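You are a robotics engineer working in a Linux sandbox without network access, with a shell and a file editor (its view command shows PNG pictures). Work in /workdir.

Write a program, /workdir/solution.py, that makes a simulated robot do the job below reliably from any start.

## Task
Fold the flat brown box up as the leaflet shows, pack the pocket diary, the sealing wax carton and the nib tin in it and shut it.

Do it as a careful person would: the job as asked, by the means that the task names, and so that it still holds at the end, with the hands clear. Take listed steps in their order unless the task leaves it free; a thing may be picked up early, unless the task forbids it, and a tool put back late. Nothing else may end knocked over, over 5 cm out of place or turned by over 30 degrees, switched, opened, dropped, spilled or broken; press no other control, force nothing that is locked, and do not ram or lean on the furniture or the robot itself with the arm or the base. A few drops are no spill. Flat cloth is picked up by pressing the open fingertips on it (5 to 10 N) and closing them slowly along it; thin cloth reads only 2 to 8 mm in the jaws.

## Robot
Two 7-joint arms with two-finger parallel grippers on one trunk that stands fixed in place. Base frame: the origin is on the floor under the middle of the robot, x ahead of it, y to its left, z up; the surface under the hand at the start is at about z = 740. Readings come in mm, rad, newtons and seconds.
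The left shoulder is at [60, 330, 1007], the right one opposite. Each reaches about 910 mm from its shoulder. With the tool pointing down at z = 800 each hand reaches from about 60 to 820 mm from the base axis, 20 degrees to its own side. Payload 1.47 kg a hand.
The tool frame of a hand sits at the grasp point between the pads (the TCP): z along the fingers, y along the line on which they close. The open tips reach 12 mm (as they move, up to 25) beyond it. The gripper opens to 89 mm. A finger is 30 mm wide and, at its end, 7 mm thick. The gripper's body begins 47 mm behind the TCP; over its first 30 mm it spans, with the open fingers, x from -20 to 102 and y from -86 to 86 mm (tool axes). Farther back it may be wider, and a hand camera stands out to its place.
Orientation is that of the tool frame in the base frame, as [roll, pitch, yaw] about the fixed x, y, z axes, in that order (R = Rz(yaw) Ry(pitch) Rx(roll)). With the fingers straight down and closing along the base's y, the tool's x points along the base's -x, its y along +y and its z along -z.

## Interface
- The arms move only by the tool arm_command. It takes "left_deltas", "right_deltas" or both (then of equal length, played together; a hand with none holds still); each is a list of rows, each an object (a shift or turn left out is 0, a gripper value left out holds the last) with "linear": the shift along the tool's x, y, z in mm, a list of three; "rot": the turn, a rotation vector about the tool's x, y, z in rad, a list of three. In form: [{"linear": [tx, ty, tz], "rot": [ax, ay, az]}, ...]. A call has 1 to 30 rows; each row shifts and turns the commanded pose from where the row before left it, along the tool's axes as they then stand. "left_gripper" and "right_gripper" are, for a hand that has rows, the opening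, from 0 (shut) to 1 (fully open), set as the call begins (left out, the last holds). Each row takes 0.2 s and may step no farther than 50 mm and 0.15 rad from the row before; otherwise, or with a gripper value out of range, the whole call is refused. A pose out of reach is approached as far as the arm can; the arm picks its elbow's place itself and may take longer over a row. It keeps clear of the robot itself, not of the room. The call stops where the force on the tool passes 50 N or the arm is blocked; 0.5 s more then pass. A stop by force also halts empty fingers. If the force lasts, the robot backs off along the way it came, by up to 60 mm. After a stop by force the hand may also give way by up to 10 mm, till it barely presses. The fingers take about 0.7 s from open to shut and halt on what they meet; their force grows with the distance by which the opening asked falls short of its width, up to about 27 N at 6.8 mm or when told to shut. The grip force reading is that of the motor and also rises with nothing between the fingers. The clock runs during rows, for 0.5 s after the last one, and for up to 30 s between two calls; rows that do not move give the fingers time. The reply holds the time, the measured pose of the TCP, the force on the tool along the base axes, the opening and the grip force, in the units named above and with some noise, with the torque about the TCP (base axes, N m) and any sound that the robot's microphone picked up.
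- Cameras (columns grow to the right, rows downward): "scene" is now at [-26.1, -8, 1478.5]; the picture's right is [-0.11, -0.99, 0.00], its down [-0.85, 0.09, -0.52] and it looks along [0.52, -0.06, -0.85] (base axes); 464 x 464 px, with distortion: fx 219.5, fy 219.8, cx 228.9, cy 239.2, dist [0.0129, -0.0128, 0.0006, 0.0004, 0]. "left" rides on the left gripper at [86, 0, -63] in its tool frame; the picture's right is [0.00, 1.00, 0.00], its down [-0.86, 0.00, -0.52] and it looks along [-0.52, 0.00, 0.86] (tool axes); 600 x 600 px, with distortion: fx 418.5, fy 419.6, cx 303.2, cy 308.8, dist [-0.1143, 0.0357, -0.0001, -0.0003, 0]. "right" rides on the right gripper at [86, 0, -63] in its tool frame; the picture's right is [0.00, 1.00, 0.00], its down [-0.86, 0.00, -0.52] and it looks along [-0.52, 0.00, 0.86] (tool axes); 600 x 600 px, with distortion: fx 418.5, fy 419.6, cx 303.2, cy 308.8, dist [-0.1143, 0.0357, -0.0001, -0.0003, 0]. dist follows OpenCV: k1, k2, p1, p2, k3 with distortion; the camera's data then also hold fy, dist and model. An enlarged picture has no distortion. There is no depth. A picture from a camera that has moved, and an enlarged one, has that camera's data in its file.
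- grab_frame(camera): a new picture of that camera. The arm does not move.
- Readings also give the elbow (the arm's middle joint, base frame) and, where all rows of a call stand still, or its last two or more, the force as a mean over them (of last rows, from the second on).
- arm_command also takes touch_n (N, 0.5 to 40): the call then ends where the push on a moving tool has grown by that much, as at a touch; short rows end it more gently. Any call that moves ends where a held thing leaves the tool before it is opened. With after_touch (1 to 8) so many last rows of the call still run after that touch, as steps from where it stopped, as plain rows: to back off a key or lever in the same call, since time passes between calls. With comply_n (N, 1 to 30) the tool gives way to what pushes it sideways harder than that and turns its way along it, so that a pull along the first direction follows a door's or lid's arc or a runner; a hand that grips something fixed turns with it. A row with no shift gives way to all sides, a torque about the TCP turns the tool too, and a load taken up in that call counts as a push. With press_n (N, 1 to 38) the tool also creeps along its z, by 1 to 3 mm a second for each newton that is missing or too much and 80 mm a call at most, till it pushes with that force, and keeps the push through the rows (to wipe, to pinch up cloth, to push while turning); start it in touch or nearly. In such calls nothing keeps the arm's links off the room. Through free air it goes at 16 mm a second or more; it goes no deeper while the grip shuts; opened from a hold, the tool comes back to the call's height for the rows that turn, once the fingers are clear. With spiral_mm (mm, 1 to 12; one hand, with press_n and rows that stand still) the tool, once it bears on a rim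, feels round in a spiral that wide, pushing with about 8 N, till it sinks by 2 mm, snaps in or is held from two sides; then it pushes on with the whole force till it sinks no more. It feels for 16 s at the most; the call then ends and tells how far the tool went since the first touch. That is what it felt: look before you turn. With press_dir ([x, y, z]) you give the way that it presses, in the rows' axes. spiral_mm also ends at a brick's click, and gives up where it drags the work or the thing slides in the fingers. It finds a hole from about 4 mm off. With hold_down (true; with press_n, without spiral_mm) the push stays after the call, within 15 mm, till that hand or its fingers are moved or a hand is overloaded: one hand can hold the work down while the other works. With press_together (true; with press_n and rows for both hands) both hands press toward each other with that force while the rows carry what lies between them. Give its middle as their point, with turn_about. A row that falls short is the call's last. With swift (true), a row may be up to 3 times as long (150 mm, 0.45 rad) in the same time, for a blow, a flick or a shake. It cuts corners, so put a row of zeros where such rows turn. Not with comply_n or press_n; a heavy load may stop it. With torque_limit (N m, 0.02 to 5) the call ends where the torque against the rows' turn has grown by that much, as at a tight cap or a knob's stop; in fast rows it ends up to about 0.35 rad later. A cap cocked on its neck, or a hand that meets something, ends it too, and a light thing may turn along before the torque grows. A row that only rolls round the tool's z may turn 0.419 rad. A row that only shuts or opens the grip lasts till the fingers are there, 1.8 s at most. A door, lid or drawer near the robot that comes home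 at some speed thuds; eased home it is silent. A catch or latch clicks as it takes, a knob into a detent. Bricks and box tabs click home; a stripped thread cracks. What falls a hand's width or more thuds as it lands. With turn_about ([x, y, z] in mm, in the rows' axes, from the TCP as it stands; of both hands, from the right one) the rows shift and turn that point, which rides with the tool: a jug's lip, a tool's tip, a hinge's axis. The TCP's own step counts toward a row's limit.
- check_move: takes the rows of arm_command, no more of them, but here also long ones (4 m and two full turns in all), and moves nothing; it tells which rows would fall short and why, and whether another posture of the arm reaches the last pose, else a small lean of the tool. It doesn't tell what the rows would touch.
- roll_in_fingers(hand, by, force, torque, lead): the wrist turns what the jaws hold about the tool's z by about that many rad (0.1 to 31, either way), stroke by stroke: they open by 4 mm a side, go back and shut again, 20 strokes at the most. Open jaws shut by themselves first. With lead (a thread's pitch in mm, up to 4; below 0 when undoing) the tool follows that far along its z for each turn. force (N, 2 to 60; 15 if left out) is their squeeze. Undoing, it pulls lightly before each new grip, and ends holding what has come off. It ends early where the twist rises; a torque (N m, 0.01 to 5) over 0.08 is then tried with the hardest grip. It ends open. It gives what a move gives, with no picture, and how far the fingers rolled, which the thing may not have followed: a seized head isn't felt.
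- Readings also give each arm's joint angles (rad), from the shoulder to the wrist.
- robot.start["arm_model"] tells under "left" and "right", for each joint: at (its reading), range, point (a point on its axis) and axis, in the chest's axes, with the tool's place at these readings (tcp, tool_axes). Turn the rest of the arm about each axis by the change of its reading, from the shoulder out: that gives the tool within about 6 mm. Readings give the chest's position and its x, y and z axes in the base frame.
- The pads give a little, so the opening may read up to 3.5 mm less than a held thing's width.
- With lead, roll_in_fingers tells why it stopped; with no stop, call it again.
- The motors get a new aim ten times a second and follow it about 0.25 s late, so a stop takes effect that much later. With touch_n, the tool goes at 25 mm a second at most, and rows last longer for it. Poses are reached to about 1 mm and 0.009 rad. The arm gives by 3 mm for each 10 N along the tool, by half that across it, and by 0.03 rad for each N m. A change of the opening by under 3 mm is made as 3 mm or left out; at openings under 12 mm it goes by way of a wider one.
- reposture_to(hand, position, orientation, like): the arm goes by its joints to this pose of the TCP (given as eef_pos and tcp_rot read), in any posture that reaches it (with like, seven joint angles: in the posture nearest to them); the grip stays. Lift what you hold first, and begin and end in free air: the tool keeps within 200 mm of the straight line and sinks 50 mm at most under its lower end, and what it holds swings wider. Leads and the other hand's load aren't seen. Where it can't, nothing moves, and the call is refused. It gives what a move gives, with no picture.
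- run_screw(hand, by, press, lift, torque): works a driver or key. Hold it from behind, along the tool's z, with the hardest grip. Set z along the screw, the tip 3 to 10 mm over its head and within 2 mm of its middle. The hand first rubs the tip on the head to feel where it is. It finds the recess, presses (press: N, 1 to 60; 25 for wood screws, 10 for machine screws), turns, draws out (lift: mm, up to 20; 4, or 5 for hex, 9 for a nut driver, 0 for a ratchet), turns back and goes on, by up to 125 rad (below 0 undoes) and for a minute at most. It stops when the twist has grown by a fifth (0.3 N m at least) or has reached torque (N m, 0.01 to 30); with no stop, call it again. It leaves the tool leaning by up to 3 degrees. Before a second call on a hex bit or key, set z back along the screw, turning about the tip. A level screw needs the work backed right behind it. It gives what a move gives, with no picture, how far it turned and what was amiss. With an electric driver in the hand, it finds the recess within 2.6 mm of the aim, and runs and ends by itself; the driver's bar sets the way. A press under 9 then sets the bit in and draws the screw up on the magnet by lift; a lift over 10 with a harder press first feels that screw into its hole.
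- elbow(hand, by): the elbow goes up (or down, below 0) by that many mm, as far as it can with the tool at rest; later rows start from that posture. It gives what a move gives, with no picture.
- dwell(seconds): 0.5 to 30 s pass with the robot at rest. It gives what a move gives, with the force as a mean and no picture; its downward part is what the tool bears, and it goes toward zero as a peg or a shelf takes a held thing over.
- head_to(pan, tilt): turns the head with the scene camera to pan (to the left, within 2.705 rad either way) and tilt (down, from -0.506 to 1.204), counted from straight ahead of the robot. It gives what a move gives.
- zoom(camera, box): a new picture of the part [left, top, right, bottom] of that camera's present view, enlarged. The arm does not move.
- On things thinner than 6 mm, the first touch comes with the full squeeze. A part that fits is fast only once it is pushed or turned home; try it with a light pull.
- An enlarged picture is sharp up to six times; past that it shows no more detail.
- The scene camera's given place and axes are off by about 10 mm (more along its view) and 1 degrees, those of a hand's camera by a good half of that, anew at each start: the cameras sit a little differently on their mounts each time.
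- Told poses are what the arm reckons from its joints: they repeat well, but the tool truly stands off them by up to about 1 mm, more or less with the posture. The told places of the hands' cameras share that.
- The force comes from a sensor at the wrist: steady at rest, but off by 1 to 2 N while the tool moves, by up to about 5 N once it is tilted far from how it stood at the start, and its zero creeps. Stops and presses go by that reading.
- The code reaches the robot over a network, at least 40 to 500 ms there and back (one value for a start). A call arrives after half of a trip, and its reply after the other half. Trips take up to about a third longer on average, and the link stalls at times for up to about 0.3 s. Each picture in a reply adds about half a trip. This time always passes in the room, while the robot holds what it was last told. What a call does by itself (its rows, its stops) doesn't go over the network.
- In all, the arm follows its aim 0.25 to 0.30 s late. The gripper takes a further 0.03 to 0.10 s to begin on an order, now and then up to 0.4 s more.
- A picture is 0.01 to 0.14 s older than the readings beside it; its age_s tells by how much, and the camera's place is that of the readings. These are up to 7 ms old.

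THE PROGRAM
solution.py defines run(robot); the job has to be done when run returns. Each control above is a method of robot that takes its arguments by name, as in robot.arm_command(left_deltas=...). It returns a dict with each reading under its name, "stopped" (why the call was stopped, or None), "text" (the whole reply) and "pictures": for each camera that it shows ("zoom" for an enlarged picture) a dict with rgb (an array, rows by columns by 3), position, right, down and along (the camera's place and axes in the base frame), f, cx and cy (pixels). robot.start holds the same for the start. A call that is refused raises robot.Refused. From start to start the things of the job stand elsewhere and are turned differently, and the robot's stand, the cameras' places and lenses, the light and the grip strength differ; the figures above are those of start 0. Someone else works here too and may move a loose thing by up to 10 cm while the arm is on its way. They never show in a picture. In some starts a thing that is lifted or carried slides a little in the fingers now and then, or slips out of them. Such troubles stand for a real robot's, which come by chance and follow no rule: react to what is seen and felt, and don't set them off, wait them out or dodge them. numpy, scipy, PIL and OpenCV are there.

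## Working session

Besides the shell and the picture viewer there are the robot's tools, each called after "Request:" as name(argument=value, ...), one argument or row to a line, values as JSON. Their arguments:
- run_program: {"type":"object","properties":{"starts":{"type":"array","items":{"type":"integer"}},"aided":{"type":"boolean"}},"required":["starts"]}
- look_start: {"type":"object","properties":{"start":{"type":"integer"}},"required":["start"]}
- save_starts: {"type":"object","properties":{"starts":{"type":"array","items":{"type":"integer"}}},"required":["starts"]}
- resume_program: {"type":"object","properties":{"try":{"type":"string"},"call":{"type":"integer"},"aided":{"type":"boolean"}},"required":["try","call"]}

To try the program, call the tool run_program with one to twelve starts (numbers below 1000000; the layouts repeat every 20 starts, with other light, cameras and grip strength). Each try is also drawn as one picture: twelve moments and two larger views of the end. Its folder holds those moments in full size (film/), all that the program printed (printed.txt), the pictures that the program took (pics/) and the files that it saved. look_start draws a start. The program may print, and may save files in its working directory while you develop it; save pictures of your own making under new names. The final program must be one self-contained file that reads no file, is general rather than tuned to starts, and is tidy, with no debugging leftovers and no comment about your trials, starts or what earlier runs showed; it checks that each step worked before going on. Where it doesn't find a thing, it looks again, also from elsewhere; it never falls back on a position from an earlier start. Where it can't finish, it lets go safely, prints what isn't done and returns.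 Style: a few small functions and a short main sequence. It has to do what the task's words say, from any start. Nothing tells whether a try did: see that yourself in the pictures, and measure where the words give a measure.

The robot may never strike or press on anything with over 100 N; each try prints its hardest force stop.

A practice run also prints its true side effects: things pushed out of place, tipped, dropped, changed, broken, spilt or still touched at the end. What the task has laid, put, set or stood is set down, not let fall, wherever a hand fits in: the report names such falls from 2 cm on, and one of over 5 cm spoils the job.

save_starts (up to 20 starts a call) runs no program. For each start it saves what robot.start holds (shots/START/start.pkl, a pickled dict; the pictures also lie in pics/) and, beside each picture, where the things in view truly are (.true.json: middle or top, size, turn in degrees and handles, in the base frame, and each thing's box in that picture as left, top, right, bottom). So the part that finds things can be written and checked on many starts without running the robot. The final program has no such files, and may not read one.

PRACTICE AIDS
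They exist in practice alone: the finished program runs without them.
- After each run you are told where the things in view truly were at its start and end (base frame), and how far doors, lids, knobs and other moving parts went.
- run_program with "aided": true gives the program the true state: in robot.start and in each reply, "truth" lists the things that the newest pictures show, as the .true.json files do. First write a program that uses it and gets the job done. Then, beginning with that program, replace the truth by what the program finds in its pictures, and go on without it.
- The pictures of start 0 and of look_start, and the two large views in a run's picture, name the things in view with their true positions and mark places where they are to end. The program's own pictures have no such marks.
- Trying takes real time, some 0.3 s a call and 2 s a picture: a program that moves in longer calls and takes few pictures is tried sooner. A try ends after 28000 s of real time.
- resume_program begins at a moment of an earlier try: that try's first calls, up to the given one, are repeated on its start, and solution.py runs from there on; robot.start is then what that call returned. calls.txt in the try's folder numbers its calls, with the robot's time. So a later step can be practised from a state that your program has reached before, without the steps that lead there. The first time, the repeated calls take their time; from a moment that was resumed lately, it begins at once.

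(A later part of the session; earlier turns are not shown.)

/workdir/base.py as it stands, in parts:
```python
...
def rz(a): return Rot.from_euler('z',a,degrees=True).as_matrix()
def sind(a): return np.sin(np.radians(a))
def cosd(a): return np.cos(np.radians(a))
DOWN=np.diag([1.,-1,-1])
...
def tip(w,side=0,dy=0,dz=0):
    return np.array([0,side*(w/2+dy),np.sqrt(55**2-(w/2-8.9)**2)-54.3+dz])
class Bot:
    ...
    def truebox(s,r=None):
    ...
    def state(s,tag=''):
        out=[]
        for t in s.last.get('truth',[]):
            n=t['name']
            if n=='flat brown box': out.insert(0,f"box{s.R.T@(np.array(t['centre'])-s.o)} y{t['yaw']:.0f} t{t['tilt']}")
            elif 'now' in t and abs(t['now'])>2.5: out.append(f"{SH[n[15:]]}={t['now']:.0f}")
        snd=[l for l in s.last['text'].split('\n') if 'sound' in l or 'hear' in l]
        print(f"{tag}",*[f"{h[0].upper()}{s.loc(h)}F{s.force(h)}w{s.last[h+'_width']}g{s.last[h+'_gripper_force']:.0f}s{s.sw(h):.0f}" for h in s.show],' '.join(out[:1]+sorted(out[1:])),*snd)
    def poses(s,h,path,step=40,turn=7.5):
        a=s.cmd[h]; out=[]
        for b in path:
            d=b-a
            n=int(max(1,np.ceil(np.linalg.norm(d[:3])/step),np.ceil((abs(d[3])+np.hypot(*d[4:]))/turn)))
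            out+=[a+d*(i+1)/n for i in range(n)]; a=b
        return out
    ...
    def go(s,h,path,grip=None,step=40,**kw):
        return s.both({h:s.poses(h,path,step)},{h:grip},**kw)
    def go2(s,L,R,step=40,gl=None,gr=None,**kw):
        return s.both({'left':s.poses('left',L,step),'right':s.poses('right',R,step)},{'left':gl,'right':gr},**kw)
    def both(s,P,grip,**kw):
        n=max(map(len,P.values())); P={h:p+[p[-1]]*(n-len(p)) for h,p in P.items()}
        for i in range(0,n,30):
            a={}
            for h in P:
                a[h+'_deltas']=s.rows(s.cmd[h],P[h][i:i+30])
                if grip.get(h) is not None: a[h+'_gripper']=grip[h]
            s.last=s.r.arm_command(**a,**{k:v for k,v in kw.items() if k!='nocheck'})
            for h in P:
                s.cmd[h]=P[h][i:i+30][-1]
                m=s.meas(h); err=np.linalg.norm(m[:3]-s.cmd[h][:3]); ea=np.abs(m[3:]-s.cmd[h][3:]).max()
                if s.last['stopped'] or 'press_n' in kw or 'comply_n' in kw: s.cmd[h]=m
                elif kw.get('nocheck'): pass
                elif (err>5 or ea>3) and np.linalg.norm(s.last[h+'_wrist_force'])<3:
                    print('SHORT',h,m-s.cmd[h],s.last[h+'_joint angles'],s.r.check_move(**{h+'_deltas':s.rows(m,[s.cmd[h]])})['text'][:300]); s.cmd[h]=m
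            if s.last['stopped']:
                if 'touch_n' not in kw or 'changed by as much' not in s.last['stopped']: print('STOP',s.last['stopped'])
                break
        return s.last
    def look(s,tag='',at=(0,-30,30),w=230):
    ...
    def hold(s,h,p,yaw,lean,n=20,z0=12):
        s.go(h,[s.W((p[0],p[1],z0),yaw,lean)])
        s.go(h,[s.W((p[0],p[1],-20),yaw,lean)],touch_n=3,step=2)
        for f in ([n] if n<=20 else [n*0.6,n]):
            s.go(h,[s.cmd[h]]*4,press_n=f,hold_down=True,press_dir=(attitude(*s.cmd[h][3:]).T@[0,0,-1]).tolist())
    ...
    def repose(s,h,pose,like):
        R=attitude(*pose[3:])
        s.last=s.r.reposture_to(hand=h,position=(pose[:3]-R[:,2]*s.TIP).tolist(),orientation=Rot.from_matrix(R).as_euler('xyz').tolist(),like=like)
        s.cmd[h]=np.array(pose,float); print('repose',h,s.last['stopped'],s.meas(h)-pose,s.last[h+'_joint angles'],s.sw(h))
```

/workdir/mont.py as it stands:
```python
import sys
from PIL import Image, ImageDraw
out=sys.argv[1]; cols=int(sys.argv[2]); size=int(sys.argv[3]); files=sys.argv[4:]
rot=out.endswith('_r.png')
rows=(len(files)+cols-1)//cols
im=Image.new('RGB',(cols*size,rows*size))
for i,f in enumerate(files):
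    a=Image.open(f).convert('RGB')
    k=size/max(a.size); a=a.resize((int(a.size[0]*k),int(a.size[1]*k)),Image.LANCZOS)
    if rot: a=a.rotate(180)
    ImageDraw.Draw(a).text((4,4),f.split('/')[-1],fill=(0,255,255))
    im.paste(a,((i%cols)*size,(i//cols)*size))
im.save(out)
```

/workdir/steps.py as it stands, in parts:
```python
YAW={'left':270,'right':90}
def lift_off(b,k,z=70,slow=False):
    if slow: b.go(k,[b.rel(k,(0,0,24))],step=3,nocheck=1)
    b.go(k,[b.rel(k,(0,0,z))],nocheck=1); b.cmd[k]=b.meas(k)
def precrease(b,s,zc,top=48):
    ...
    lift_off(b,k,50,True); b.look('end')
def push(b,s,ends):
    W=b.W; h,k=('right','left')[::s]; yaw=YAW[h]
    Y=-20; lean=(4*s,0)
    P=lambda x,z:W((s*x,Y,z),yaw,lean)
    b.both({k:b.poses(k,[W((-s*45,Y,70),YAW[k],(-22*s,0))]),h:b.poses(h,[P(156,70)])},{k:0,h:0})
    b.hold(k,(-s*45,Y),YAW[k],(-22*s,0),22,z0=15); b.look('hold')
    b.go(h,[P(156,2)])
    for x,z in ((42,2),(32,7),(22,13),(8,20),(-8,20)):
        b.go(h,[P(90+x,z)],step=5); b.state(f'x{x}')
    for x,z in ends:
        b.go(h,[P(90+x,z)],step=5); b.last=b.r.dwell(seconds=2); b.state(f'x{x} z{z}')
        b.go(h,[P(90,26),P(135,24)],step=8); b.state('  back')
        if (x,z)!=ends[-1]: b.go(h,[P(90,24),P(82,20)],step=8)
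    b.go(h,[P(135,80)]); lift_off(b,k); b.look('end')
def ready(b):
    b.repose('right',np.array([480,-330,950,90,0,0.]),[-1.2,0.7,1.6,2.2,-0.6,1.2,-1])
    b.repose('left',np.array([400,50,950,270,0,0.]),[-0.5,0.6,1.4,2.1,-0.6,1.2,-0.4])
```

```bash
cd /workdir && cut -c1-200 runs/021_start0/printed.txt | head -32
```

```text
repose right None [-0.2 -0.4  0.2  0.2  0.2  0. ] [-1.698, 0.639, 1.932, 2.159, -0.616, 1.3, -1.072] 38.60537661767818
repose left None [ 0.   0.7 -0.2  0.2 -0.1  0.1] [-0.991, 0.483, 1.859, 2.108, -0.494, 1.222, -0.485] 29.69697049344553
hold L[-102.6  -21.9    2.7]F[-2.3  7.  19.9]w0.0g21s38 R[115.7 -19.7  69.2]F[ 0.1 -0.1 -0.3]w60.0g0s35 box[ 1.2 -1.9  1. ] y173 t0
push L[-102.4  -22.3    2.7]F[-2.1  6.2 19.7]w0.0g21s38 R[103.9 -20.8  -0.7]F[ 6.6  0.4 -0.3]w61.2g4s36 box[ 1.4 -2.9  2. ] y173 t0
push L[-102.6  -22.4    2.8]F[-2.2  5.8 19.4]w0.0g21s38 R[103.7 -21.2  -0.3]F[ 7.4  0.4 -0.4]w61.2g3s36 box[ 1.4 -2.9  2. ] y173 t0
top L[-103.   -22.8    2.9]F[-2.6  5.5 19.8]w0.0g21s38 R[ 30.2 -20.3 164.4]F[6.3 0.2 3. ]w61.2g4s31 box[-26.9  -2.4  68. ] y173 t46 B=15 Sf=7 Sn=45 Wn=4
down L[-102.7  -22.9    2.6]F[-2.   4.8 18.8]w0.0g21s38 R[ 95.4 -21.1  57.8]F[ 6.  -1.1  1.7]w61.2g3s30 box[-1.6 -3.2 25. ] y173 t15 B=4 F=3 Sn=15
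free L[-102.6  -22.9    2.7]F[-2.   4.7 18.8]w0.0g21s38 R[116.1 -20.7  55.3]F[ 0.3 -0.2 -0.2]w60.0g0s32 box[-1.6 -3.2 24. ] y173 t14 B=4 F=3 Sn=14
end L[-103.1  -19.5   63.9]F[-0.   0.3 -0.6]w0.0g22s35 R[126.7 -20.5  85.1]F[ 0.3 -0.1 -0.6]w60.0g0s31 box[0. 0. 1.] y173 t0 Sn=18
hold L[-115.8  -20.6   68.9]F[ 0.2  0.  -0.1]w60.0g0s35 R[103.5 -19.    2.5]F[-6.9 -3.7 19.6]w0.0g21s33 box[0. 0. 1.] y173 t0 Sn=18
push L[-98.4 -20.3  -0.7]F[-5.6  0.4  1.4]w61.2g3s37 R[105.  -18.5   2.8]F[-3.2 -3.1 19.3]w0.0g20s34 box[2.  0.3 1. ] y173 t0 Sn=19
push L[-96.9 -20.8  -0.4]F[-5.9  0.6  1.9]w61.2g3s37 R[106.4 -18.3   2.4]F[-1.1 -2.  17.7]w0.0g21s34 box[ 3.1 -0.6  1. ] y173 t0 Sn=20
top L[-22.8 -19.5 144. ]F[-4.3  1.2  1.2]w60.8g2s35 R[106.9 -18.    2.6]F[-1.5 -2.7 20.3]w0.0g21s33 box[25.1  1.2 60. ] y173 t39 B=13 Sf=39 Sn=41
SHORT left [-10.2   1.7  -9.    0.2  -0.   -0.1] [0.45, 0.777, 0.86, 1.702, -0.77, 0.988, -0.082] every row is in reach
down L[-91.5 -19.6  45. ]F[-0.1  0.1 -0.1]w60.0g0s35 R[106.7 -18.    2.3]F[-1.7 -2.9 20.3]w0.0g21s33 box[ 6.   0.8 21. ] y173 t12 B=3 Sf=12 Sn=24
free L[-116.2  -20.    44.7]F[-0.2 -0.2  0. ]w60.0g0s35 R[106.7 -18.    2.3]F[-1.8 -2.6 20.6]w0.0g22s33 box[ 6.   0.8 21. ] y173 t12 B=3 Sf=12 Sn=24
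end L[-126.5  -19.7   74.4]F[-0.1 -0.2  0.2]w60.0g0s33 R[102.2 -20.   66.7]F[ 0.4 -0.2 -0.1]w0.0g21s29 box[ 1.2 -1.9  1. ] y174 t0 Sf=15 Sn=24
hold L[-156.1  -20.    70.2]F[ 0.1 -0.1 -0.4]w0.0g21s33 R[ 45.3 -19.4   3. ]F[-5.5 -4.7 21.8]w0.0g21s37 box[0. 0. 1.] y174 t0 Sf=15 Sn=24
x42 L[-139.4  -21.2    2.9]F[-9.5  2.1  3.3]w0.0g21s35 R[ 48.2 -19.    3. ]F[-0.7 -3.2 21.7]w0.0g21s37 box[3.  0.3 1. ] y174 t0 Sf=15 Sn=25
x32 L[-132.6  -22.9    8.7]F[-13.    2.4   5.2]w0.0g20s35 R[ 51.8 -19.1   3.1]F[ 4.8 -2.3 20.1]w0.0g22s37 box[ 7.1 -0.2  1. ] y175 t0 Sf=15 Sn=34
x22 L[-119.9  -23.1   16.4]F[-10.   -1.    4.8]w0.0g21s35 R[ 52.  -19.1   3. ]F[ 5.  -2.7 22.4]w0.0g21s37 box[ 7.1 -0.2  1. ] y175 t0 Sf=15 Sn=58
x8 L[-102.6  -22.1   20.5]F[-5.  -1.4  0.7]w0.0g21s35 R[ 51.9 -19.1   3. ]F[ 4.8 -2.6 22.7]w0.0g20s37 box[ 7.1 -0.2  1. ] y175 t0 Sf=15 Sn=82
x-8 L[-88.6 -21.9  20.1]F[-6.8 -1.3 -0.3]w0.0g21s36 R[ 51.9 -19.    3. ]F[ 4.8 -2.6 22.7]w0.0g21s37 box[ 7.1 -0.2  1. ] y175 t0 Sf=15 Sn=109
x-20 z15 L[-76.3 -21.5  15. ]F[-8.3  0.7  1.9]w0.0g21s36 R[ 52.  -18.9   3. ]F[ 5.1 -2.5 22.5]w0.0g21s37 box[ 7.1 -0.2  1. ] y175 t0 Sf=15 Sn=135
  back L[-135.5  -20.3   24.1]F[-0.1  0.3 -0.1]w0.0g21s35 R[ 52.  -18.9   3. ]F[ 4.8 -2.5 23. ]w0.0g21s37 box[7.  0.8 1. ] y175 t0 Sf=15 Sn=76
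end L[-135.   -20.1   79.7]F[-0.4 -0.1 -0.4]w0.0g21s32 R[ 44.  -19.9  62. ]F[ 0.7 -0.3 -0.5]w0.0g22s33 box[ 5.1 -0.5  1. ] y175 t0 Sf=15 Sn=76
hold L[-44.6 -22.5   3.7]F[-3.9  8.8 22.7]w0.0g21s30 R[156.5 -18.8  70.5]F[ 0.3 -0.4 -0.3]w0.0g21s34 box[ 1.1 -0.9  1. ] y175 t0 Sf=15 Sn=76
x42 L[-46.5 -25.1   3.9]F[-4.6  4.5 21.1]w0.0g21s30 R[141.4 -20.6   7.9]F[13.5 -1.7  3.3]w0.0g21s34 box[-1.8 -2.2  1. ] y175 t0 Sf=22 Sn=76
x32 L[-49.2 -26.2   3.9]F[-5.9  3.3 20.8]w0.0g22s30 R[133.7 -20.6  14.5]F[15.7 -1.   6. ]w0.0g21s33 box[-6.7 -3.6  1. ] y175 t0 Sf=30 Sn=76
x22 L[-49.4 -26.2   3.7]F[-6.1  3.4 20.8]w0.0g20s30 R[126.  -20.4  24. ]F[18.2 -2.1 10.9]w0.0g21s33 box[-6.7 -3.6  1. ] y175 t0 Sf=45 Sn=76
x8 L[-49.5 -26.3   3.7]F[-5.6  2.7 20. ]w0.0g21s30 R[110.3 -20.7  33.3]F[12.5 -4.4 19.5]w0.0g20s31 box[-7.7 -3.7  1. ] y175 t0 Sf=70 Sn=76
x-8 L[-49.5 -26.3   3.7]F[-5.7  4.1 22.3]w0.0g21s30 R[ 89.7 -21.   35.3]F[ 1.5 -7.9 30.1]w0.0g21s30 box[-7.7 -3.7  1. ] y175 t0 Sf=98 Sn=76
```

```bash
cd /workdir && python3 - <<'E'
s=open('steps.py').read()
a=s.index('def push'); c=s.index('def ready')
s=s[:a]+'''def push(b,s):
    W=b.W; h,k=('right','left')[::s]; yaw=YAW[h]
    w=45; Y=-20; lean=(4*s,0)
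    sd=int(np.sign(s*(rz(yaw)@DOWN)[0,1])); off=tip(w,sd)
    P=lambda x,z:W((s*x,Y,z),yaw,lean,off)
    b.both({k:b.poses(k,[W((-s*45,Y,70),YAW[k],(-22*s,0))]),h:b.poses(h,[P(146,70)])},{k:0,h:w/88.8})
    b.hold(k,(-s*45,Y),YAW[k],(-22*s,0),22,z0=15); b.look('hold')
    b.go(h,[P(146,2)])
    for pts in (((36,2),(28,9)),((20,16),(10,22)),((0,24),(-12,24)),((-26,19),)):
        b.go(h,[P(90+x,z) for x,z in pts],step=5); b.state(f'{pts[-1]}')
    b.last=b.r.dwell(seconds=3)
    b.go(h,[P(85,28),P(112,28),P(115,80)],step=12); lift_off(b,k); b.look('end')
def ears(b,e,end=113):
    W=b.W; h,k=('left','right')[::e]; Y={'left':360,'right':0}
    def P(s,a,z,R=37): return W((s*(95-R*sind(a)),e*(93.3+R*cosd(a)),z),Y[h])
    b.both({k:b.poses(k,[W((0,-e*55,80),Y[k])]),h:b.poses(h,[P(-1,-55,80,45)])},{k:50/88.8,h:0})
    b.hold(k,(0,-e*55),Y[k],(0,0),14,z0=15); b.look('hold')
    for s in (-1,1):
        b.go(h,[P(s,-55,80,45),P(s,-55,9,45)])
        for a0,a1 in ((-40,10),(20,60),(70,end)):
            b.go(h,[P(s,a,9) for a in np.linspace(a0,a1,6)]); b.state(f'a{a1}')
        b.last=b.r.dwell(seconds=1.5)
        b.go(h,[P(s,a,9) for a in np.linspace(end,40,5)]+[P(s,35,80)]); b.look('back')
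    lift_off(b,k); b.look('end')
'''+s[c:]
open('steps.py','w').write(s)
E
cat > body.py <<'E'
def run(robot):
    b=Bot(robot); b.truebox(); W=b.W
    ready(b)
    precrease(b,1,0); b.truebox()
    precrease(b,-1,17); b.truebox()
    push(b,-1); b.truebox()
    push(b,1); b.truebox()
    b.go2([W((-60,130,100),315)],[W((60,-100,100),45)])
    ears(b,1); b.truebox()
    ears(b,-1); b.truebox()
E
./mk
```

```text
(no output)
```

Request:
run_program(
  starts=[0],
  aided=true,
)

```text
start 0: the program ran to its end; ended at 212 s after 110 calls; force stops 0; side effects: none; picture: runs/022_start0/film.png
truly, at the start (base frame, mm): flat brown box middle [409.0, -195.0, 741.0], turned 173.0 degrees; pocket diary middle [463.0, 251.0, 752.0], turned -21.0 degrees; flat brown box inside top [409.0, -197.0, 743.0], turned 173.0 degrees; sealing wax carton middle [436.0, 181.0, 752.0], turned -21.0 degrees; nib tin middle [411.0, 117.0, 752.0], turned -21.0 degrees; order tray middle [437.0, 184.0, 745.0], turned -21.0 degrees; green cloth middle [673.0, 250.0, 761.0], its own corners [[708.0, 166.0, 763.0], [581.0, 206.0, 743.0], [641.0, 226.0, 783.0], [766.0, 237.0, 741.0]], 30% lying open; flat brown box left side middle [522.0, -210.0, 741.0], turned to 0.0 degrees (shut 90.0, open 0.0); flat brown box front wall middle [424.0, -78.0, 741.0], turned to -0.0 degrees (shut 90.0, open 0.0); flat brown box right side middle [297.0, -181.0, 741.0], turned to 0.0 degrees (shut 90.0, open 0.0); flat brown box back wall middle [394.0, -313.0, 741.0], turned to -0.0 degrees (shut 90.0, open 0.0); flat brown box wall top middle [428.0, -53.0, 741.0], turned to 0.0 degrees (shut 90.0, open 0.0); flat brown box left front ear middle [537.0, -90.0, 741.0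], turned to -0.0 degrees (shut 90.0, open 0.0); flat brown box inner wall middle [431.0, -29.0, 741.0], turned to 0.0 degrees (shut 90.0, open 0.0); flat brown box left back ear middle [506.0, -326.0, 741.0], turned to 0.0 degrees (shut 90.0, open 0.0); flat brown box right front ear middle [313.0, -62.0, 741.0], turned to -0.0 degrees (shut 90.0, open 0.0)
truly, at the end (base frame, mm): flat brown box middle [416.0, -200.0, 741.0], turned 175.0 degrees; pocket diary middle [463.0, 251.0, 752.0], turned -21.0 degrees; flat brown box inside top [415.0, -202.0, 743.0], turned 175.0 degrees; sealing wax carton middle [436.0, 181.0, 752.0], turned -21.0 degrees; nib tin middle [411.0, 117.0, 752.0], turned -21.0 degrees; flat brown box left back ear middle [480.0, -304.0, 768.0], turned to 79.8 degrees (shut 90.0, open 0.0); flat brown box right front ear middle [353.0, -97.0, 769.0], turned to 82.3 degrees (shut 90.0, open 0.0); flat brown box left front ear middle [495.0, -108.0, 769.0], turned to 77.9 degrees (shut 90.0, open 0.0); flat brown box front wall middle [426.0, -82.0, 742.0], turned to 0.2 degrees (shut 90.0, open 0.0); flat brown box wall top middle [428.0, -57.0, 742.0], turned to -0.0 degrees (shut 90.0, open 0.0); flat brown box back wall middle [405.0, -318.0, 742.0], turned to 0.9 degrees (shut 90.0, open 0.0); flat brown box right side middle [319.0, -191.0, 762.0], turned to 75.1 degrees (shut 90.0, open 0.0); flat brown box left side middle [512.0, -208.0, 763.0], turned to 75.9 degrees (shut 90.0, open 0.0); flat brown box inner wall middle [430.0, -33.0, 742.0], turned to -0.0 degrees (shut 90.0, open 0.0); flat brown box left lid wing middle [498.0, -442.0, 742.0], turned to 1.4 degrees (shut 90.0, open 0.0); flat brown box lid middle [395.0,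 -430.0, 742.0], turned to -1.1 degrees (shut 90.0, open 0.0)
truly, parts that move: flat brown box left side turns from 90 (shut) to 0 (open) degrees: 0 at the start, 0 to 135 on the way, 75.9 at the end; flat brown box front wall turns from 90 (shut) to 0 (open) degrees: -0 at the start, -0 to 2.5 on the way, 0.2 at the end; flat brown box right side turns from 90 (shut) to 0 (open) degrees: 0 at the start, 0 to 134.4 on the way, 75.1 at the end; flat brown box back wall turns from 90 (shut) to 0 (open) degrees: -0 at the start, -0 to 15.4 on the way, 0.9 at the end; flat brown box wall top turns from 90 (shut) to 0 (open) degrees: 0 at the start, 0 to 0 on the way, -0 at the end; flat brown box left front ear turns from 90 (shut) to 0 (open) degrees: -0 at the start, -1.5 to 140.1 on the way, 77.9 at the end; flat brown box inner wall turns from 90 (shut) to 0 (open) degrees: 0 at the start, 0 to 0 on the way, -0 at the end; flat brown box left back ear turns from 90 (shut) to 0 (open) degrees: 0 at the start, -1.5 to 140.6 on the way, 79.8 at the end
3.8]w51.2g3s-9 box[1.  0.1 1. ] y175 t0 Eff=36 Efn=82 Sf=89 Sn=75
a60 L[ 62.6 112.4   9.8]F[0.1 0.8 0.5]w0.0g22s23 R[  2.  -54.5   0.7]F[-2.3 -0.6 13.9]w51.2g3s-9 box[1.  0.1 1. ] y175 t0 Eff=84 Efn=82 Sf=87 Sn=75
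a113 L[61.  79.5  9.1]F[-0.2  1.2 -0.2]w0.0g21s24 R[  2.  -54.5   0.7]F[-2.2 -0.6 14. ]w51.2g3s-9 box[1.  0.1 1. ] y175 t0 Eff=140 Efn=82 Sf=77 Sn=75
back L[ 73.1 124.4  79.9]F[ 0.3 -0.2 -0.7]w0.0g22s22 R[  2.3 -54.5   0.9]F[-2.2 -0.6 13.9]w51.2g3s-9 box[2.  0.2 1. ] y175 t0 Eff=78 Efn=82 Sf=76 Sn=75
STOP stopped in row 2 (right hand): the held thing left the tool; the commanded pose is now the measured one
end L[ 73.6 124.   80.4]F[ 0.1  0.  -0.1]w0.0g22s22 R[  0.3 -54.6  64.8]F[ 0.3 -0.2  0. ]w49.6g0s14 box[1.  0.1 1. ] y175 t0 Eff=78 Efn=82 Sf=76 Sn=75
hold L[ 0.  53.8  1. ]F[-3.9  3.6 14.5]w51.2g4s23 R[-132.1 -119.1   79.6]F[ 0.2 -0.3  0. ]w0.0g22s32 box[1.  0.1 1. ] y175 t0 Eff=78 Efn=82 Sf=76 Sn=75
a10 L[ 0.5 53.5  1. ]F[-3.3  3.  14.3]w51.2g4s23 R[ -88.7 -129.5    8.6]F[-0.5 -1.  -0.1]w0.0g22s12 box[ 1.1 -0.9  1. ] y175 t0 Ebn=32 Eff=78 Efn=82 Sf=76 Sn=89
a60 L[ 0.6 53.4  1.1]F[-3.2  2.7 14.2]w51.2g4s23 R[ -62.8 -111.5    9. ]F[-0.3 -0.8  0.2]w0.0g22s9 box[ 1.1 -0.9  1. ] y175 t0 Ebn=84 Eff=78 Efn=82 Sf=76 Sn=88
a113 L[ 0.6 53.4  1.1]F[-3.2  2.9 14.2]w50.8g3s23 R[-61.3 -78.1   8.2]F[ 1.  -0.6 -0.2]w0.0g22s7 box[ 1.1 -0.9  1. ] y175 t0 Ebn=147 Eff=78 Efn=82 Sf=76 Sn=76
back L[ 0.6 53.4  1.1]F[-3.1  2.7 14.1]w50.8g3s23 R[ -72.9 -123.8   80. ]F[ 0.  -0.1 -0.1]w0.0g22s18 box[ 1.1 -0.9  1. ] y175 t0 Ebn=82 Eff=78 Efn=82 Sf=76 Sn=75
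a10 L[ 1.  53.1  1.3]F[-2.9  2.8 13.9]w50.8g4s23 R[  88.8 -129.4    8.9]F[ 1.1 -0.7 -0.7]w0.0g22s-14 box[ 1.1 -0.9  1. ] y175 t0 Ebf=36 Eff=78 Efn=82 Sf=89 Sn=75
a60 L[ 1.  53.1  1.3]F[-2.8  2.6 13.9]w50.8g3s23 R[  62.9 -112.     9.2]F[ 0.5 -1.   0.1]w0.0g22s-12 box[ 1.1 -0.9  1. ] y175 t0 Ebf=84 Ebn=82 Eff=78 Efn=82 Sf=89 Sn=75
a113 L[ 1.  53.1  1.3]F[-2.8  2.7 14.1]w50.8g4s23 R[ 61.  -79.7   8.2]F[-0.5 -0.8  0.1]w0.0g22s-12 box[ 1.1 -0.9  1. ] y175 t0 Ebf=140 Ebn=82 Eff=78 Efn=82 Sf=76 Sn=75
back L[ 1.1 53.1  1.3]F[-2.4  3.2 13.9]w50.8g4s23 R[  74.  -124.3   79.1]F[ 0.  -0.4 -0.6]w0.0g22s-2 box[ 2.1 -0.8  1. ] y175 t0 Ebf=80 Eff=78 Efn=82 Sf=76 Sn=75
STOP stopped in row 2 (left hand): the held thing left the tool; the commanded pose is now the measured one
end L[-0.5 55.5 60.8]F[-0.1 -0.  -0.4]w49.6g0s21 R[  74.1 -124.4   79.5]F[ 0.3 -0.3 -0.2]w0.0g22s-2 box[ 2.1 -0.8  1. ] y175 t0 Ebf=80 Eff=78 Efn=82 Sf=76 Sn=75
```

```bash
cd /workdir && cut -c1-200 runs/022_start0/printed.txt | sed -n 17,42p
```

```text
end L[-125.1  -19.9   75.3]F[ 0.1  0.  -0.2]w60.0g0s33 R[102.1 -21.6  67.4]F[ 0.  -0.3 -0.4]w0.0g22s29 box[ 1.1 -0.9  1. ] y174 t0 Sf=15 Sn=24
hold L[-123.1  -20.2   70.5]F[-0.2  0.1  0.2]w45.2g0s33 R[ 45.5 -19.7   3.1]F[-5.5 -4.5 21.7]w0.0g21s37 box[0. 0. 1.] y174 t0 Sf=15 Sn=24
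(28, 9) L[-102.1  -21.     9.1]F[-8.6  1.3  2.3]w46.8g5s36 R[ 48.2 -18.8   2.9]F[-0.7 -4.2 21. ]w0.0g21s37 box[2.  0.2 1. ] y175 t0 Sf=15 Sn=30
(10, 22) L[-84.8 -22.   23.9]F[-8.8  1.3  4.3]w46.8g5s36 R[ 49.8 -18.6   3.2]F[ 1.  -3.  22.1]w0.0g21s37 box[4.  0.4 1. ] y175 t0 Sf=15 Sn=61
(-12, 24) L[-61.5 -22.2  25. ]F[-7.  -0.3  2.7]w46.4g4s36 R[ 49.9 -18.5   3.2]F[ 1.1 -3.  22.2]w0.0g21s37 box[4.  0.4 1. ] y175 t0 Sf=15 Sn=98
(-26, 19) L[-47.2 -21.7  19.3]F[-7.4 -0.2  2.3]w46.4g4s37 R[ 50.  -18.5   3.2]F[ 1.9 -2.8 22. ]w0.0g21s37 box[4.  0.4 1. ] y175 t0 Sf=15 Sn=134
end L[-92.2 -20.5  79.9]F[-0.   0.1 -0.1]w45.2g0s33 R[ 44.  -20.1  63.2]F[ 0.2 -0.7 -0.7]w0.0g22s33 box[4.  0.4 1. ] y175 t0 Sf=15 Sn=77
hold L[-44.4 -22.8   3.7]F[-4.3  8.4 22.6]w0.0g21s30 R[123.8 -19.6  70.7]F[ 0.1 -0.3 -0.4]w44.8g0s31 box[ 0.2 -2.   1. ] y175 t0 Sf=15 Sn=77
(28, 9) L[-45.  -24.1   3.6]F[-3.7  5.3 21.8]w0.0g22s30 R[103.8 -19.8  14.2]F[11.5 -0.3  3. ]w47.2g6s31 box[ 0.3 -3.   1. ] y175 t0 Sf=32 Sn=77
(10, 22) L[-45.5 -24.2   3.7]F[-3.9  4.9 21.5]w0.0g22s30 R[ 82.8 -20.1  25.7]F[ 7.  -0.4  3.3]w46.0g4s30 box[-0.6 -4.1  1. ] y175 t0 Sf=69 Sn=77
(-12, 24) L[-45.7 -24.4   3.7]F[-3.7  4.3 21. ]w0.0g22s30 R[ 60.  -19.7  25.6]F[ 7.5 -0.1 -1.1]w46.0g3s28 box[-0.6 -4.1  1. ] y175 t0 Sf=109 Sn=77
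(-26, 19) L[-45.8 -24.5   3.7]F[-3.9  4.6 21.2]w0.0g22s30 R[ 47.3 -19.7  22.1]F[ 7.7 -0.6  1.5]w46.4g4s27 box[-0.6 -4.1  1. ] y175 t0 Sf=135 Sn=77
end L[-45.4 -20.2  59.8]F[ 0.6  0.1 -0.1]w0.0g22s27 R[ 93.4 -19.   79.8]F[-0.1 -0.4 -0.2]w44.8g0s28 box[-0.7 -3.1  1. ] y175 t0 Sf=77 Sn=77
hold L[-132.3  118.6   79.9]F[ 0.1  0.2 -0.1]w0.0g22s9 R[  0.8 -54.5   1. ]F[-3.7 -0.3  9.6]w50.4g2s-9 box[0. 0. 1.] y175 t0 Sf=77 Sn=77
a10 L[-89.4 129.8   9.2]F[-1.   0.6 -0.2]w0.0g22s16 R[  1.4 -54.4   0.7]F[-4.2 -0.6 14.9]w51.2g3s-9 box[1.  0.1 1. ] y175 t0 Efn=31 Sf=77 Sn=89
a60 L[-63.1 111.2   8.8]F[-0.3  1.  -0.1]w0.0g22s18 R[  1.4 -54.5   0.7]F[-3.6 -0.5 14.6]w51.2g3s-9 box[1.  0.1 1. ] y175 t0 Efn=86 Sf=77 Sn=88
a113 L[-61.3  78.8   9.5]F[0.7 1.1 0.3]w0.0g22s20 R[  1.5 -54.5   0.7]F[-3.4 -0.5 14.4]w51.2g3s-9 box[1.  0.1 1. ] y175 t0 Efn=147 Sf=77 Sn=75
back L[-74.5 123.6  79.9]F[ 0.1  0.1 -0.5]w0.0g22s13 R[  1.7 -54.5   0.6]F[-4.4 -0.5 15.8]w51.2g4s-9 box[1.  0.1 1. ] y175 t0 Efn=82 Sf=77 Sn=75
a10 L[ 88.5 130.3   9.2]F[ 0.9  0.7 -0.1]w0.0g22s23 R[  1.9 -54.5   0.7]F[-2.1 -0.7 13.8]w51.2g3s-9 box[1.  0.1 1. ] y175 t0 Eff=36 Efn=82 Sf=89 Sn=75
a60 L[ 62.6 112.4   9.8]F[0.1 0.8 0.5]w0.0g22s23 R[  2.  -54.5   0.7]F[-2.3 -0.6 13.9]w51.2g3s-9 box[1.  0.1 1. ] y175 t0 Eff=84 Efn=82 Sf=87 Sn=75
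a113 L[61.  79.5  9.1]F[-0.2  1.2 -0.2]w0.0g21s24 R[  2.  -54.5   0.7]F[-2.2 -0.6 14. ]w51.2g3s-9 box[1.  0.1 1. ] y175 t0 Eff=140 Efn=82 Sf=77 Sn=75
back L[ 73.1 124.4  79.9]F[ 0.3 -0.2 -0.7]w0.0g22s22 R[  2.3 -54.5   0.9]F[-2.2 -0.6 13.9]w51.2g3s-9 box[2.  0.2 1. ] y175 t0 Eff=78 Efn=82 Sf=76 Sn=75
STOP stopped in row 2 (right hand): the held thing left the tool; the commanded pose is now the measured one
end L[ 73.6 124.   80.4]F[ 0.1  0.  -0.1]w0.0g22s22 R[  0.3 -54.6  64.8]F[ 0.3 -0.2  0. ]w49.6g0s14 box[1.  0.1 1. ] y175 t0 Eff=78 Efn=82 Sf=76 Sn=75
hold L[ 0.  53.8  1. ]F[-3.9  3.6 14.5]w51.2g4s23 R[-132.1 -119.1   79.6]F[ 0.2 -0.3  0. ]w0.0g22s32 box[1.  0.1 1. ] y175 t0 Eff=78 Efn=82 Sf=76 Sn=75
a10 L[ 0.5 53.5  1. ]F[-3.3  3.  14.3]w51.2g4s23 R[ -88.7 -129.5    8.6]F[-0.5 -1.  -0.1]w0.0g22s12 box[ 1.1 -0.9  1. ] y175 t0 Ebn=32 Eff=78 Efn=82 Sf=76 Sn=89
```

```bash
cd /workdir && tail -3 runs/022_start0/calls.txt && cat steps.py | tail -25 && python3 mont.py pics/m.png 2 600 $(ls runs/022_start0/pics/*.png | tail -2)
```

```text
108 210.2 s zoom
109 211.8 s arm_command
110 212.1 s zoom
    w=45; Y=-20; lean=(4*s,0)
    sd=int(np.sign(s*(rz(yaw)@DOWN)[0,1])); off=tip(w,sd)
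    P=lambda x,z:W((s*x,Y,z),yaw,lean,off)
    b.both({k:b.poses(k,[W((-s*45,Y,70),YAW[k],(-22*s,0))]),h:b.poses(h,[P(146,70)])},{k:0,h:w/88.8})
    b.hold(k,(-s*45,Y),YAW[k],(-22*s,0),22,z0=15); b.look('hold')
    b.go(h,[P(146,2)])
    for pts in (((36,2),(28,9)),((20,16),(10,22)),((0,24),(-12,24)),((-26,19),)):
        b.go(h,[P(90+x,z) for x,z in pts],step=5); b.state(f'{pts[-1]}')
    b.last=b.r.dwell(seconds=3)
    b.go(h,[P(85,28),P(112,28),P(115,80)],step=12); lift_off(b,k); b.look('end')
def ears(b,e,end=113):
    W=b.W; h,k=('left','right')[::e]; Y={'left':360,'right':0}
    def P(s,a,z,R=37): return W((s*(95-R*sind(a)),e*(93.3+R*cosd(a)),z),Y[h])
    b.both({k:b.poses(k,[W((0,-e*55,80),Y[k])]),h:b.poses(h,[P(-1,-55,80,45)])},{k:50/88.8,h:0})
    b.hold(k,(0,-e*55),Y[k],(0,0),14,z0=15); b.look('hold')
    for s in (-1,1):
        b.go(h,[P(s,-55,80,45),P(s,-55,9,45)])
        for a0,a1 in ((-40,10),(20,60),(70,end)):
            b.go(h,[P(s,a,9) for a in np.linspace(a0,a1,6)]); b.state(f'a{a1}')
        b.last=b.r.dwell(seconds=1.5)
        b.go(h,[P(s,a,9) for a in np.linspace(end,40,5)]+[P(s,35,80)]); b.look('back')
    lift_off(b,k); b.look('end')
def ready(b):
    b.repose('right',np.array([480,-330,950,90,0,0.]),[-1.2,0.7,1.6,2.2,-0.6,1.2,-1])
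    b.repose('left',np.array([400,50,950,270,0,0.]),[-0.5,0.6,1.4,2.1,-0.6,1.2,-0.4])
```

View /workdir/pics/m.png

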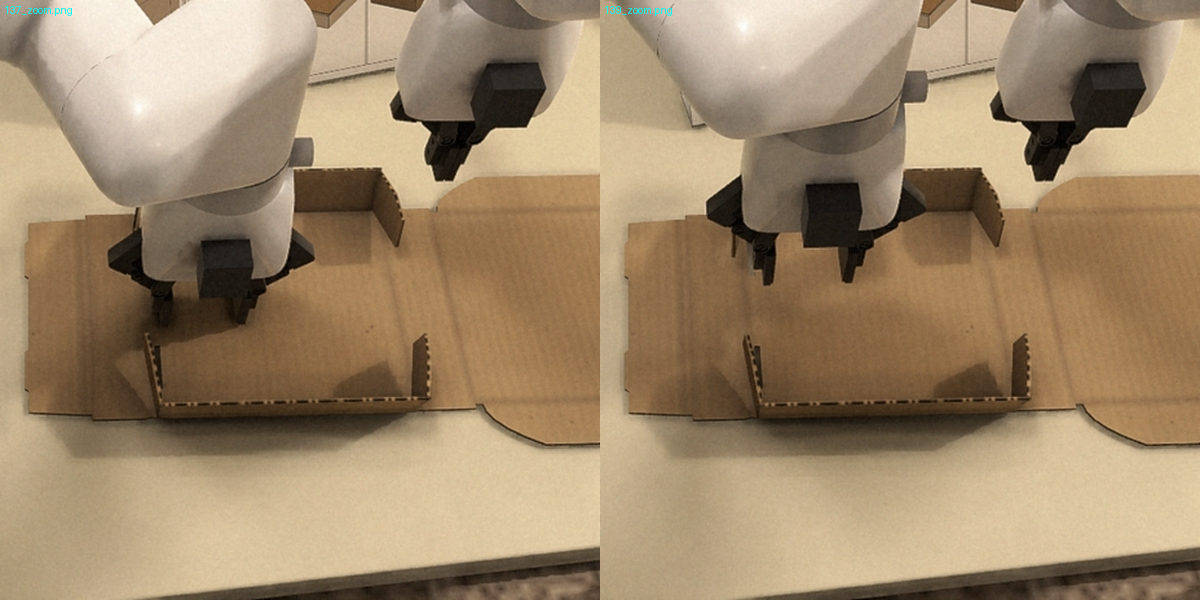

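```bash
cd /workdir && python3 - <<'E'
s=open('base.py').read()
s+='''    def post(s,h,pose):
        d=pose[:2]-[60,330 if h=='left' else -330]; az=np.arctan2(d[1],d[0]); y=np.radians(pose[3])
        like=[az-1.1,0.75,1.2,2.1,-0.85,1.0,az-y+0.6] if h=='right' else [-az-0.85,0.85,1.05,1.8,-0.75,1.05,y-2*np.pi-az+0.5]
        s.repose(h,pose,like)
'''
s=s.replace("""            if s.last['stopped']:
                if 'touch_n'""","""            if s.last['stopped'] and 'held thing' in s.last['stopped']:
                row=int(s.last['stopped'].split()[3].strip(':')) if 'in row' in s.last['stopped'] else 30
                print('(left the tool)',row)
                return s.both({h:s.poses(h,P[h][min(i+row-1,n-1):]) for h in P},grip,**kw)
            if s.last['stopped']:
                if 'touch_n'""")
s=s.replace("if 'sound' in l or 'hear' in l]","if not l.split(':')[0] in s.last and l.strip() and not l.startswith('stopped')]")
open('base.py','w').write(s)
E
cat >> steps.py <<'E'
def turn(p,c,a):
    d=np.asarray(p,float)-c; return c+np.array([d[0],d[1]*cosd(a)-d[2]*sind(a),d[1]*sind(a)+d[2]*cosd(a)])
def front_crease(b,top=48):
    W=b.W; h,k='right','left'
    b.post(h,W((97,-35,110),90,(0,-25)))
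    b.go2([W((0,108,80),360,(0,20))],[W((97,-35,70),90,(0,-25))],gl=0,gr=45/88.8)
    b.hold(k,(0,108),360,(0,20),20,z0=15); b.look('hold')
    b.go(h,[W((97,-35,22),90,(0,-25))]); b.go(h,[b.cmd[h]]*2,grip=0); b.state('grip')
    c=np.array([0,96.5,1.5]); arc=lambda a:W(turn((93,-35,22),c,-a),90,(0,a-25))
    b.go(h,[arc(a) for a in np.arange(0,top+1,4)]); b.last=b.r.dwell(seconds=4); b.look('top')
    b.go(h,[arc(a) for a in np.arange(top,13,-4)]); b.state('down')
    lift_off(b,k,50,True); b.state('off')
    b.go(h,[arc(a) for a in (12,8,4,0)]); b.state('down')
    b.go(h,[b.cmd[h]]*2,grip=45/88.8); b.go(h,[W((95,-50,80),90,(0,-25))]); b.look('end')
def front_roll(b):
    W=b.W; h,k='left','right'; P=lambda y,z:W((0,y,z),360)
    b.go(h,[P(215,80)],grip=0)
    b.post(k,W((0,-55,100),0,(0,-25))); b.go(k,[b.cmd[k]],grip=0)
    b.hold(k,(0,-55),0,(0,-25),24,z0=15); b.look('hold')
    b.go(h,[P(212,2)])
    for a in (30,45,60,75,90):
        b.go(h,[P(96.5+96*cosd(a)+13,max(2,96*sind(a)-24))],step=8); b.state(f'a{a}')
    for y,z in ((95,70),(82,66),(70,58),(62,48),(58,38),(58,28),(62,18),(68,10),(76,6),(80,6)):
        b.go(h,[P(y,z)],step=5); b.look(f'{y},{z}') if z in(48,18) else b.state(f'{y},{z}')
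    b.go(h,[P(60,10),P(55,70)]); b.look('back')
E
cat > body.py <<'E'
def run(robot):
    b=Bot(robot); b.truebox(); W=b.W
    front_crease(b); b.truebox()
    front_roll(b)
E
./mk
```

```text
(no output)
```

Request:
resume_program(
  try="022_start0",
  call=110,
  aided=true,
)

```text
start 0: the program ran to its end; ended at 286 s after 47 calls; force stops 0; side effects: flat box is still touched; picture: runs/023_start0/film.png
truly, at the start (base frame, mm): flat brown box middle [409.0, -195.0, 741.0], turned 173.0 degrees; pocket diary middle [463.0, 251.0, 752.0], turned -21.0 degrees; flat brown box inside top [409.0, -197.0, 743.0], turned 173.0 degrees; sealing wax carton middle [436.0, 181.0, 752.0], turned -21.0 degrees; nib tin middle [411.0, 117.0, 752.0], turned -21.0 degrees; order tray middle [437.0, 184.0, 745.0], turned -21.0 degrees; green cloth middle [673.0, 250.0, 761.0], its own corners [[708.0, 166.0, 763.0], [581.0, 206.0, 743.0], [641.0, 226.0, 783.0], [766.0, 237.0, 741.0]], 30% lying open; flat brown box left side middle [522.0, -210.0, 741.0], turned to 0.0 degrees (shut 90.0, open 0.0); flat brown box front wall middle [424.0, -78.0, 741.0], turned to -0.0 degrees (shut 90.0, open 0.0); flat brown box right side middle [297.0, -181.0, 741.0], turned to 0.0 degrees (shut 90.0, open 0.0); flat brown box back wall middle [394.0, -313.0, 741.0], turned to -0.0 degrees (shut 90.0, open 0.0); flat brown box wall top middle [428.0, -53.0, 741.0], turned to 0.0 degrees (shut 90.0, open 0.0); flat brown box left front ear middle [537.0, -90.0, 741.0], turned to -0.0 degrees (shut 90.0, open 0.0); flat brown box inner wall middle [431.0, -29.0, 741.0], turned to 0.0 degrees (shut 90.0, open 0.0); flat brown box left back ear middle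 [506.0, -326.0, 741.0], turned to 0.0 degrees (shut 90.0, open 0.0); flat brown box right front ear middle [313.0, -62.0, 741.0], turned to -0.0 degrees (shut 90.0, open 0.0)
truly, at the end (base frame, mm): flat brown box middle [418.0, -202.0, 741.0], turned 176.0 degrees; pocket diary middle [463.0, 251.0, 752.0], turned -21.0 degrees; flat brown box inside top [418.0, -204.0, 743.0], turned 176.0 degrees; sealing wax carton middle [436.0, 181.0, 752.0], turned -21.0 degrees; nib tin middle [411.0, 117.0, 752.0], turned -21.0 degrees; flat brown box back wall middle [409.0, -320.0, 742.0], turned to 1.0 degrees (shut 90.0, open 0.0); flat brown box wall top middle [427.0, -88.0, 777.0], turned to 156.0 degrees (shut 90.0, open 0.0); flat brown box inner wall middle [426.0, -105.0, 760.0], turned to 7.6 degrees (shut 90.0, open 0.0); flat brown box left back ear middle [491.0, -305.0, 772.0], turned to 79.8 degrees (shut 90.0, open 0.0); flat brown box right back ear middle [330.0, -292.0, 772.0], turned to 82.0 degrees (shut 90.0, open 0.0); flat brown box front wall middle [427.0, -95.0, 760.0], turned to 61.1 degrees (shut 90.0, open 0.0); flat brown box right front ear middle [335.0, -124.0, 768.0], turned to 145.5 degrees (shut 90.0, open 0.0); flat brown box left side middle [520.0, -210.0, 760.0], turned to 60.4 degrees (shut 90.0, open 0.0); flat brown box right side middle [316.0, -194.0, 760.0], turned to 60.2 degrees (shut 90.0, open 0.0); flat brown box lid middle [400.0, -432.0, 742.0], turned to -1.2 degrees (shut 90.0, open 0.0); flat brown box left lid wing middle [503.0, -443.0, 742.0], turned to 1.4 degrees (shut 90.0, open 0.0)
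truly, parts that move: flat brown box left side turns from 90 (shut) to 0 (open) degrees: 0 at the start, 0 to 135 on the way, 60.4 at the end; flat brown box front wall turns from 90 (shut) to 0 (open) degrees: -0 at the start, -0 to 111.3 on the way, 61.1 at the end; flat brown box right side turns from 90 (shut) to 0 (open) degrees: 0 at the start, 0 to 134.4 on the way, 60.2 at the end; flat brown box back wall turns from 90 (shut) to 0 (open) degrees: -0 at the start, -0 to 15.4 on the way, 1 at the end; flat brown box wall top turns from 90 (shut) to 0 (open) degrees: 0 at the start, 0 to 156.1 on the way, 156 at the end; flat brown box left front ear turns from 90 (shut) to 0 (open) degrees: -0 at the start, -1.5 to 171.2 on the way, 145.7 at the end; flat brown box inner wall turns from 90 (shut) to 0 (open) degrees: 0 at the start, 0 to 12.1 on the way, 7.6 at the end; flat brown box left back ear turns from 90 (shut) to 0 (open) degrees: 0 at the start, -1.5 to 140.6 on the way, 79.8 at the end
  60.7]F[0.2 3.4 1.4]w0.0g22s16 R[  1.1 -54.9   3.6]F[-4.2 -2.7 23.3]w0.0g20s93 box[1.  0.1 1. ] y175 t0 Ebf=80 Ebn=82 Eff=78 Efn=82 F=52 I=6 Sf=77 Sn=75 T=7
a75 L[  0.7 135.3  69.4]F[-1.2  2.1  0.2]w0.0g22s17 R[  1.2 -54.9   3.6]F[-4.1 -2.7 23.5]w0.0g20s93 box[1.  0.1 1. ] y175 t0 Ebf=80 Ebn=82 Eff=82 Efn=82 F=68 I=6 Sf=75 Sn=75 T=7
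a90 L[  0.4 111.   72.6]F[ 0.3  1.8 -0.8]w0.0g22s18 R[  1.2 -54.9   3.6]F[-4.1 -2.4 23.7]w0.0g20s93 box[1.  0.1 1. ] y175 t0 Ebf=80 Ebn=82 Eff=88 Efn=88 F=85 I=6 Sf=75 Sn=74 T=7
95,70 L[-0.1 96.1 71. ]F[-1.7  2.9  0.8]w0.0g22s19 R[  1.3 -54.9   3.6]F[-3.7 -2.5 23.4]w0.0g20s93 box[1.  0.1 1. ] y175 t0 Ebf=80 Ebn=82 Eff=106 Efn=106 F=94 I=7 Sf=74 Sn=74 T=9
82,66 L[ 0.2 84.2 66.8]F[-2.2  4.   1.1]w0.0g23s20 R[  1.4 -54.9   3.6]F[-3.5 -2.3 23.4]w0.0g20s93 box[1.  0.1 1. ] y175 t0 Ebf=80 Ebn=82 Eff=129 Efn=135 F=100 I=12 Sf=71 Sn=73 T=15
70,58 L[ 0.4 72.5 60. ]F[-1.5  5.2  2.9]w0.0g22s20 R[  1.5 -54.8   3.6]F[-3.3 -2.5 23.2]w0.0g20s93 box[1.  0.1 1. ] y175 t0 Ebf=80 Ebn=82 Eff=144 Efn=150 F=104 I=12 Sf=69 Sn=70 T=27
62,48 L[ 0.9 63.4 51. ]F[-1.  4.  4.]w0.0g22s21 R[  1.6 -54.8   3.6]F[-3.3 -2.4 23.4]w0.0g20s93 box[1.  0.1 1. ] y175 t0 Ebf=80 Ebn=82 Eff=147 Efn=149 F=106 I=11 Sf=66 Sn=67 T=51
58,38 L[ 1.9 58.4 44.3]F[-1.5  3.4  6.9]w0.0g21s21 R[  1.6 -54.9   3.6]F[-3.  -2.5 23.1]w0.0g20s93 box[1.  0.1 1. ] y175 t0 Ebf=80 Ebn=82 Eff=157 Efn=157 F=109 I=10 Sf=64 Sn=64 T=63
58,28 L[ 1.8 56.3 35.5]F[-0.4  1.4  7.4]w0.0g22s23 R[  1.6 -54.9   3.6]F[-3.  -2.4 23.2]w0.0g21s93 box[1.  0.1 1. ] y175 t0 Ebf=80 Ebn=82 Eff=165 Efn=165 F=111 I=9 Sf=62 Sn=62 T=82
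62,18 L[ 1.5 57.7 27.2]F[-0.  -2.   8.8]w0.0g22s23 R[  1.5 -55.1   3.5]F[-2.7 -2.1 23. ]w0.0g20s93 box[1.  0.1 1. ] y175 t0 Ebf=80 Ebn=82 Eff=171 Efn=171 F=111 I=7 Sf=60 Sn=60 T=105
68,10 L[ 1.7 58.3 25.3]F[-0.7 -6.  15.4]w0.0g22s23 R[  1.5 -55.    3.5]F[-2.4 -1.9 22.9]w0.0g20s93 box[1.  0.1 1. ] y175 t0 Ebf=80 Ebn=82 Eff=171 Efn=171 F=111 I=3 Sf=60 Sn=60 T=114
76,6 L[ 1.8 62.9 26.2]F[-1.5 -8.6 22.7]w0.0g22s22 R[  1.5 -55.    3.5]F[-2.2 -1.8 22.7]w0.0g20s93 box[1.  0.1 1. ] y175 t0 Ebf=80 Ebn=82 Eff=170 Efn=170 F=105 Sf=60 Sn=60 T=125
80,6 L[ 0.9 78.8  9. ]F[-0.1 -0.6  2.3]w0.0g22s22 R[  1.6 -55.    3.5]F[-3.  -2.3 23.4]w0.0g20s93 box[1.  0.1 1. ] y175 t0 Ebf=80 Ebn=82 Eff=146 Efn=145 F=61 I=8 Sf=60 Sn=60 T=156
back L[ 0.6 56.4 71.4]F[-0.1  0.1 -0.4]w0.0g22s21 R[  1.6 -54.9   3.5]F[-2.6 -1.8 23.2]w0.0g20s93 box[1.  0.1 1. ] y175 t0 Ebf=80 Ebn=82 Eff=146 Efn=146 F=61 I=8 Sf=60 Sn=60 T=156
```

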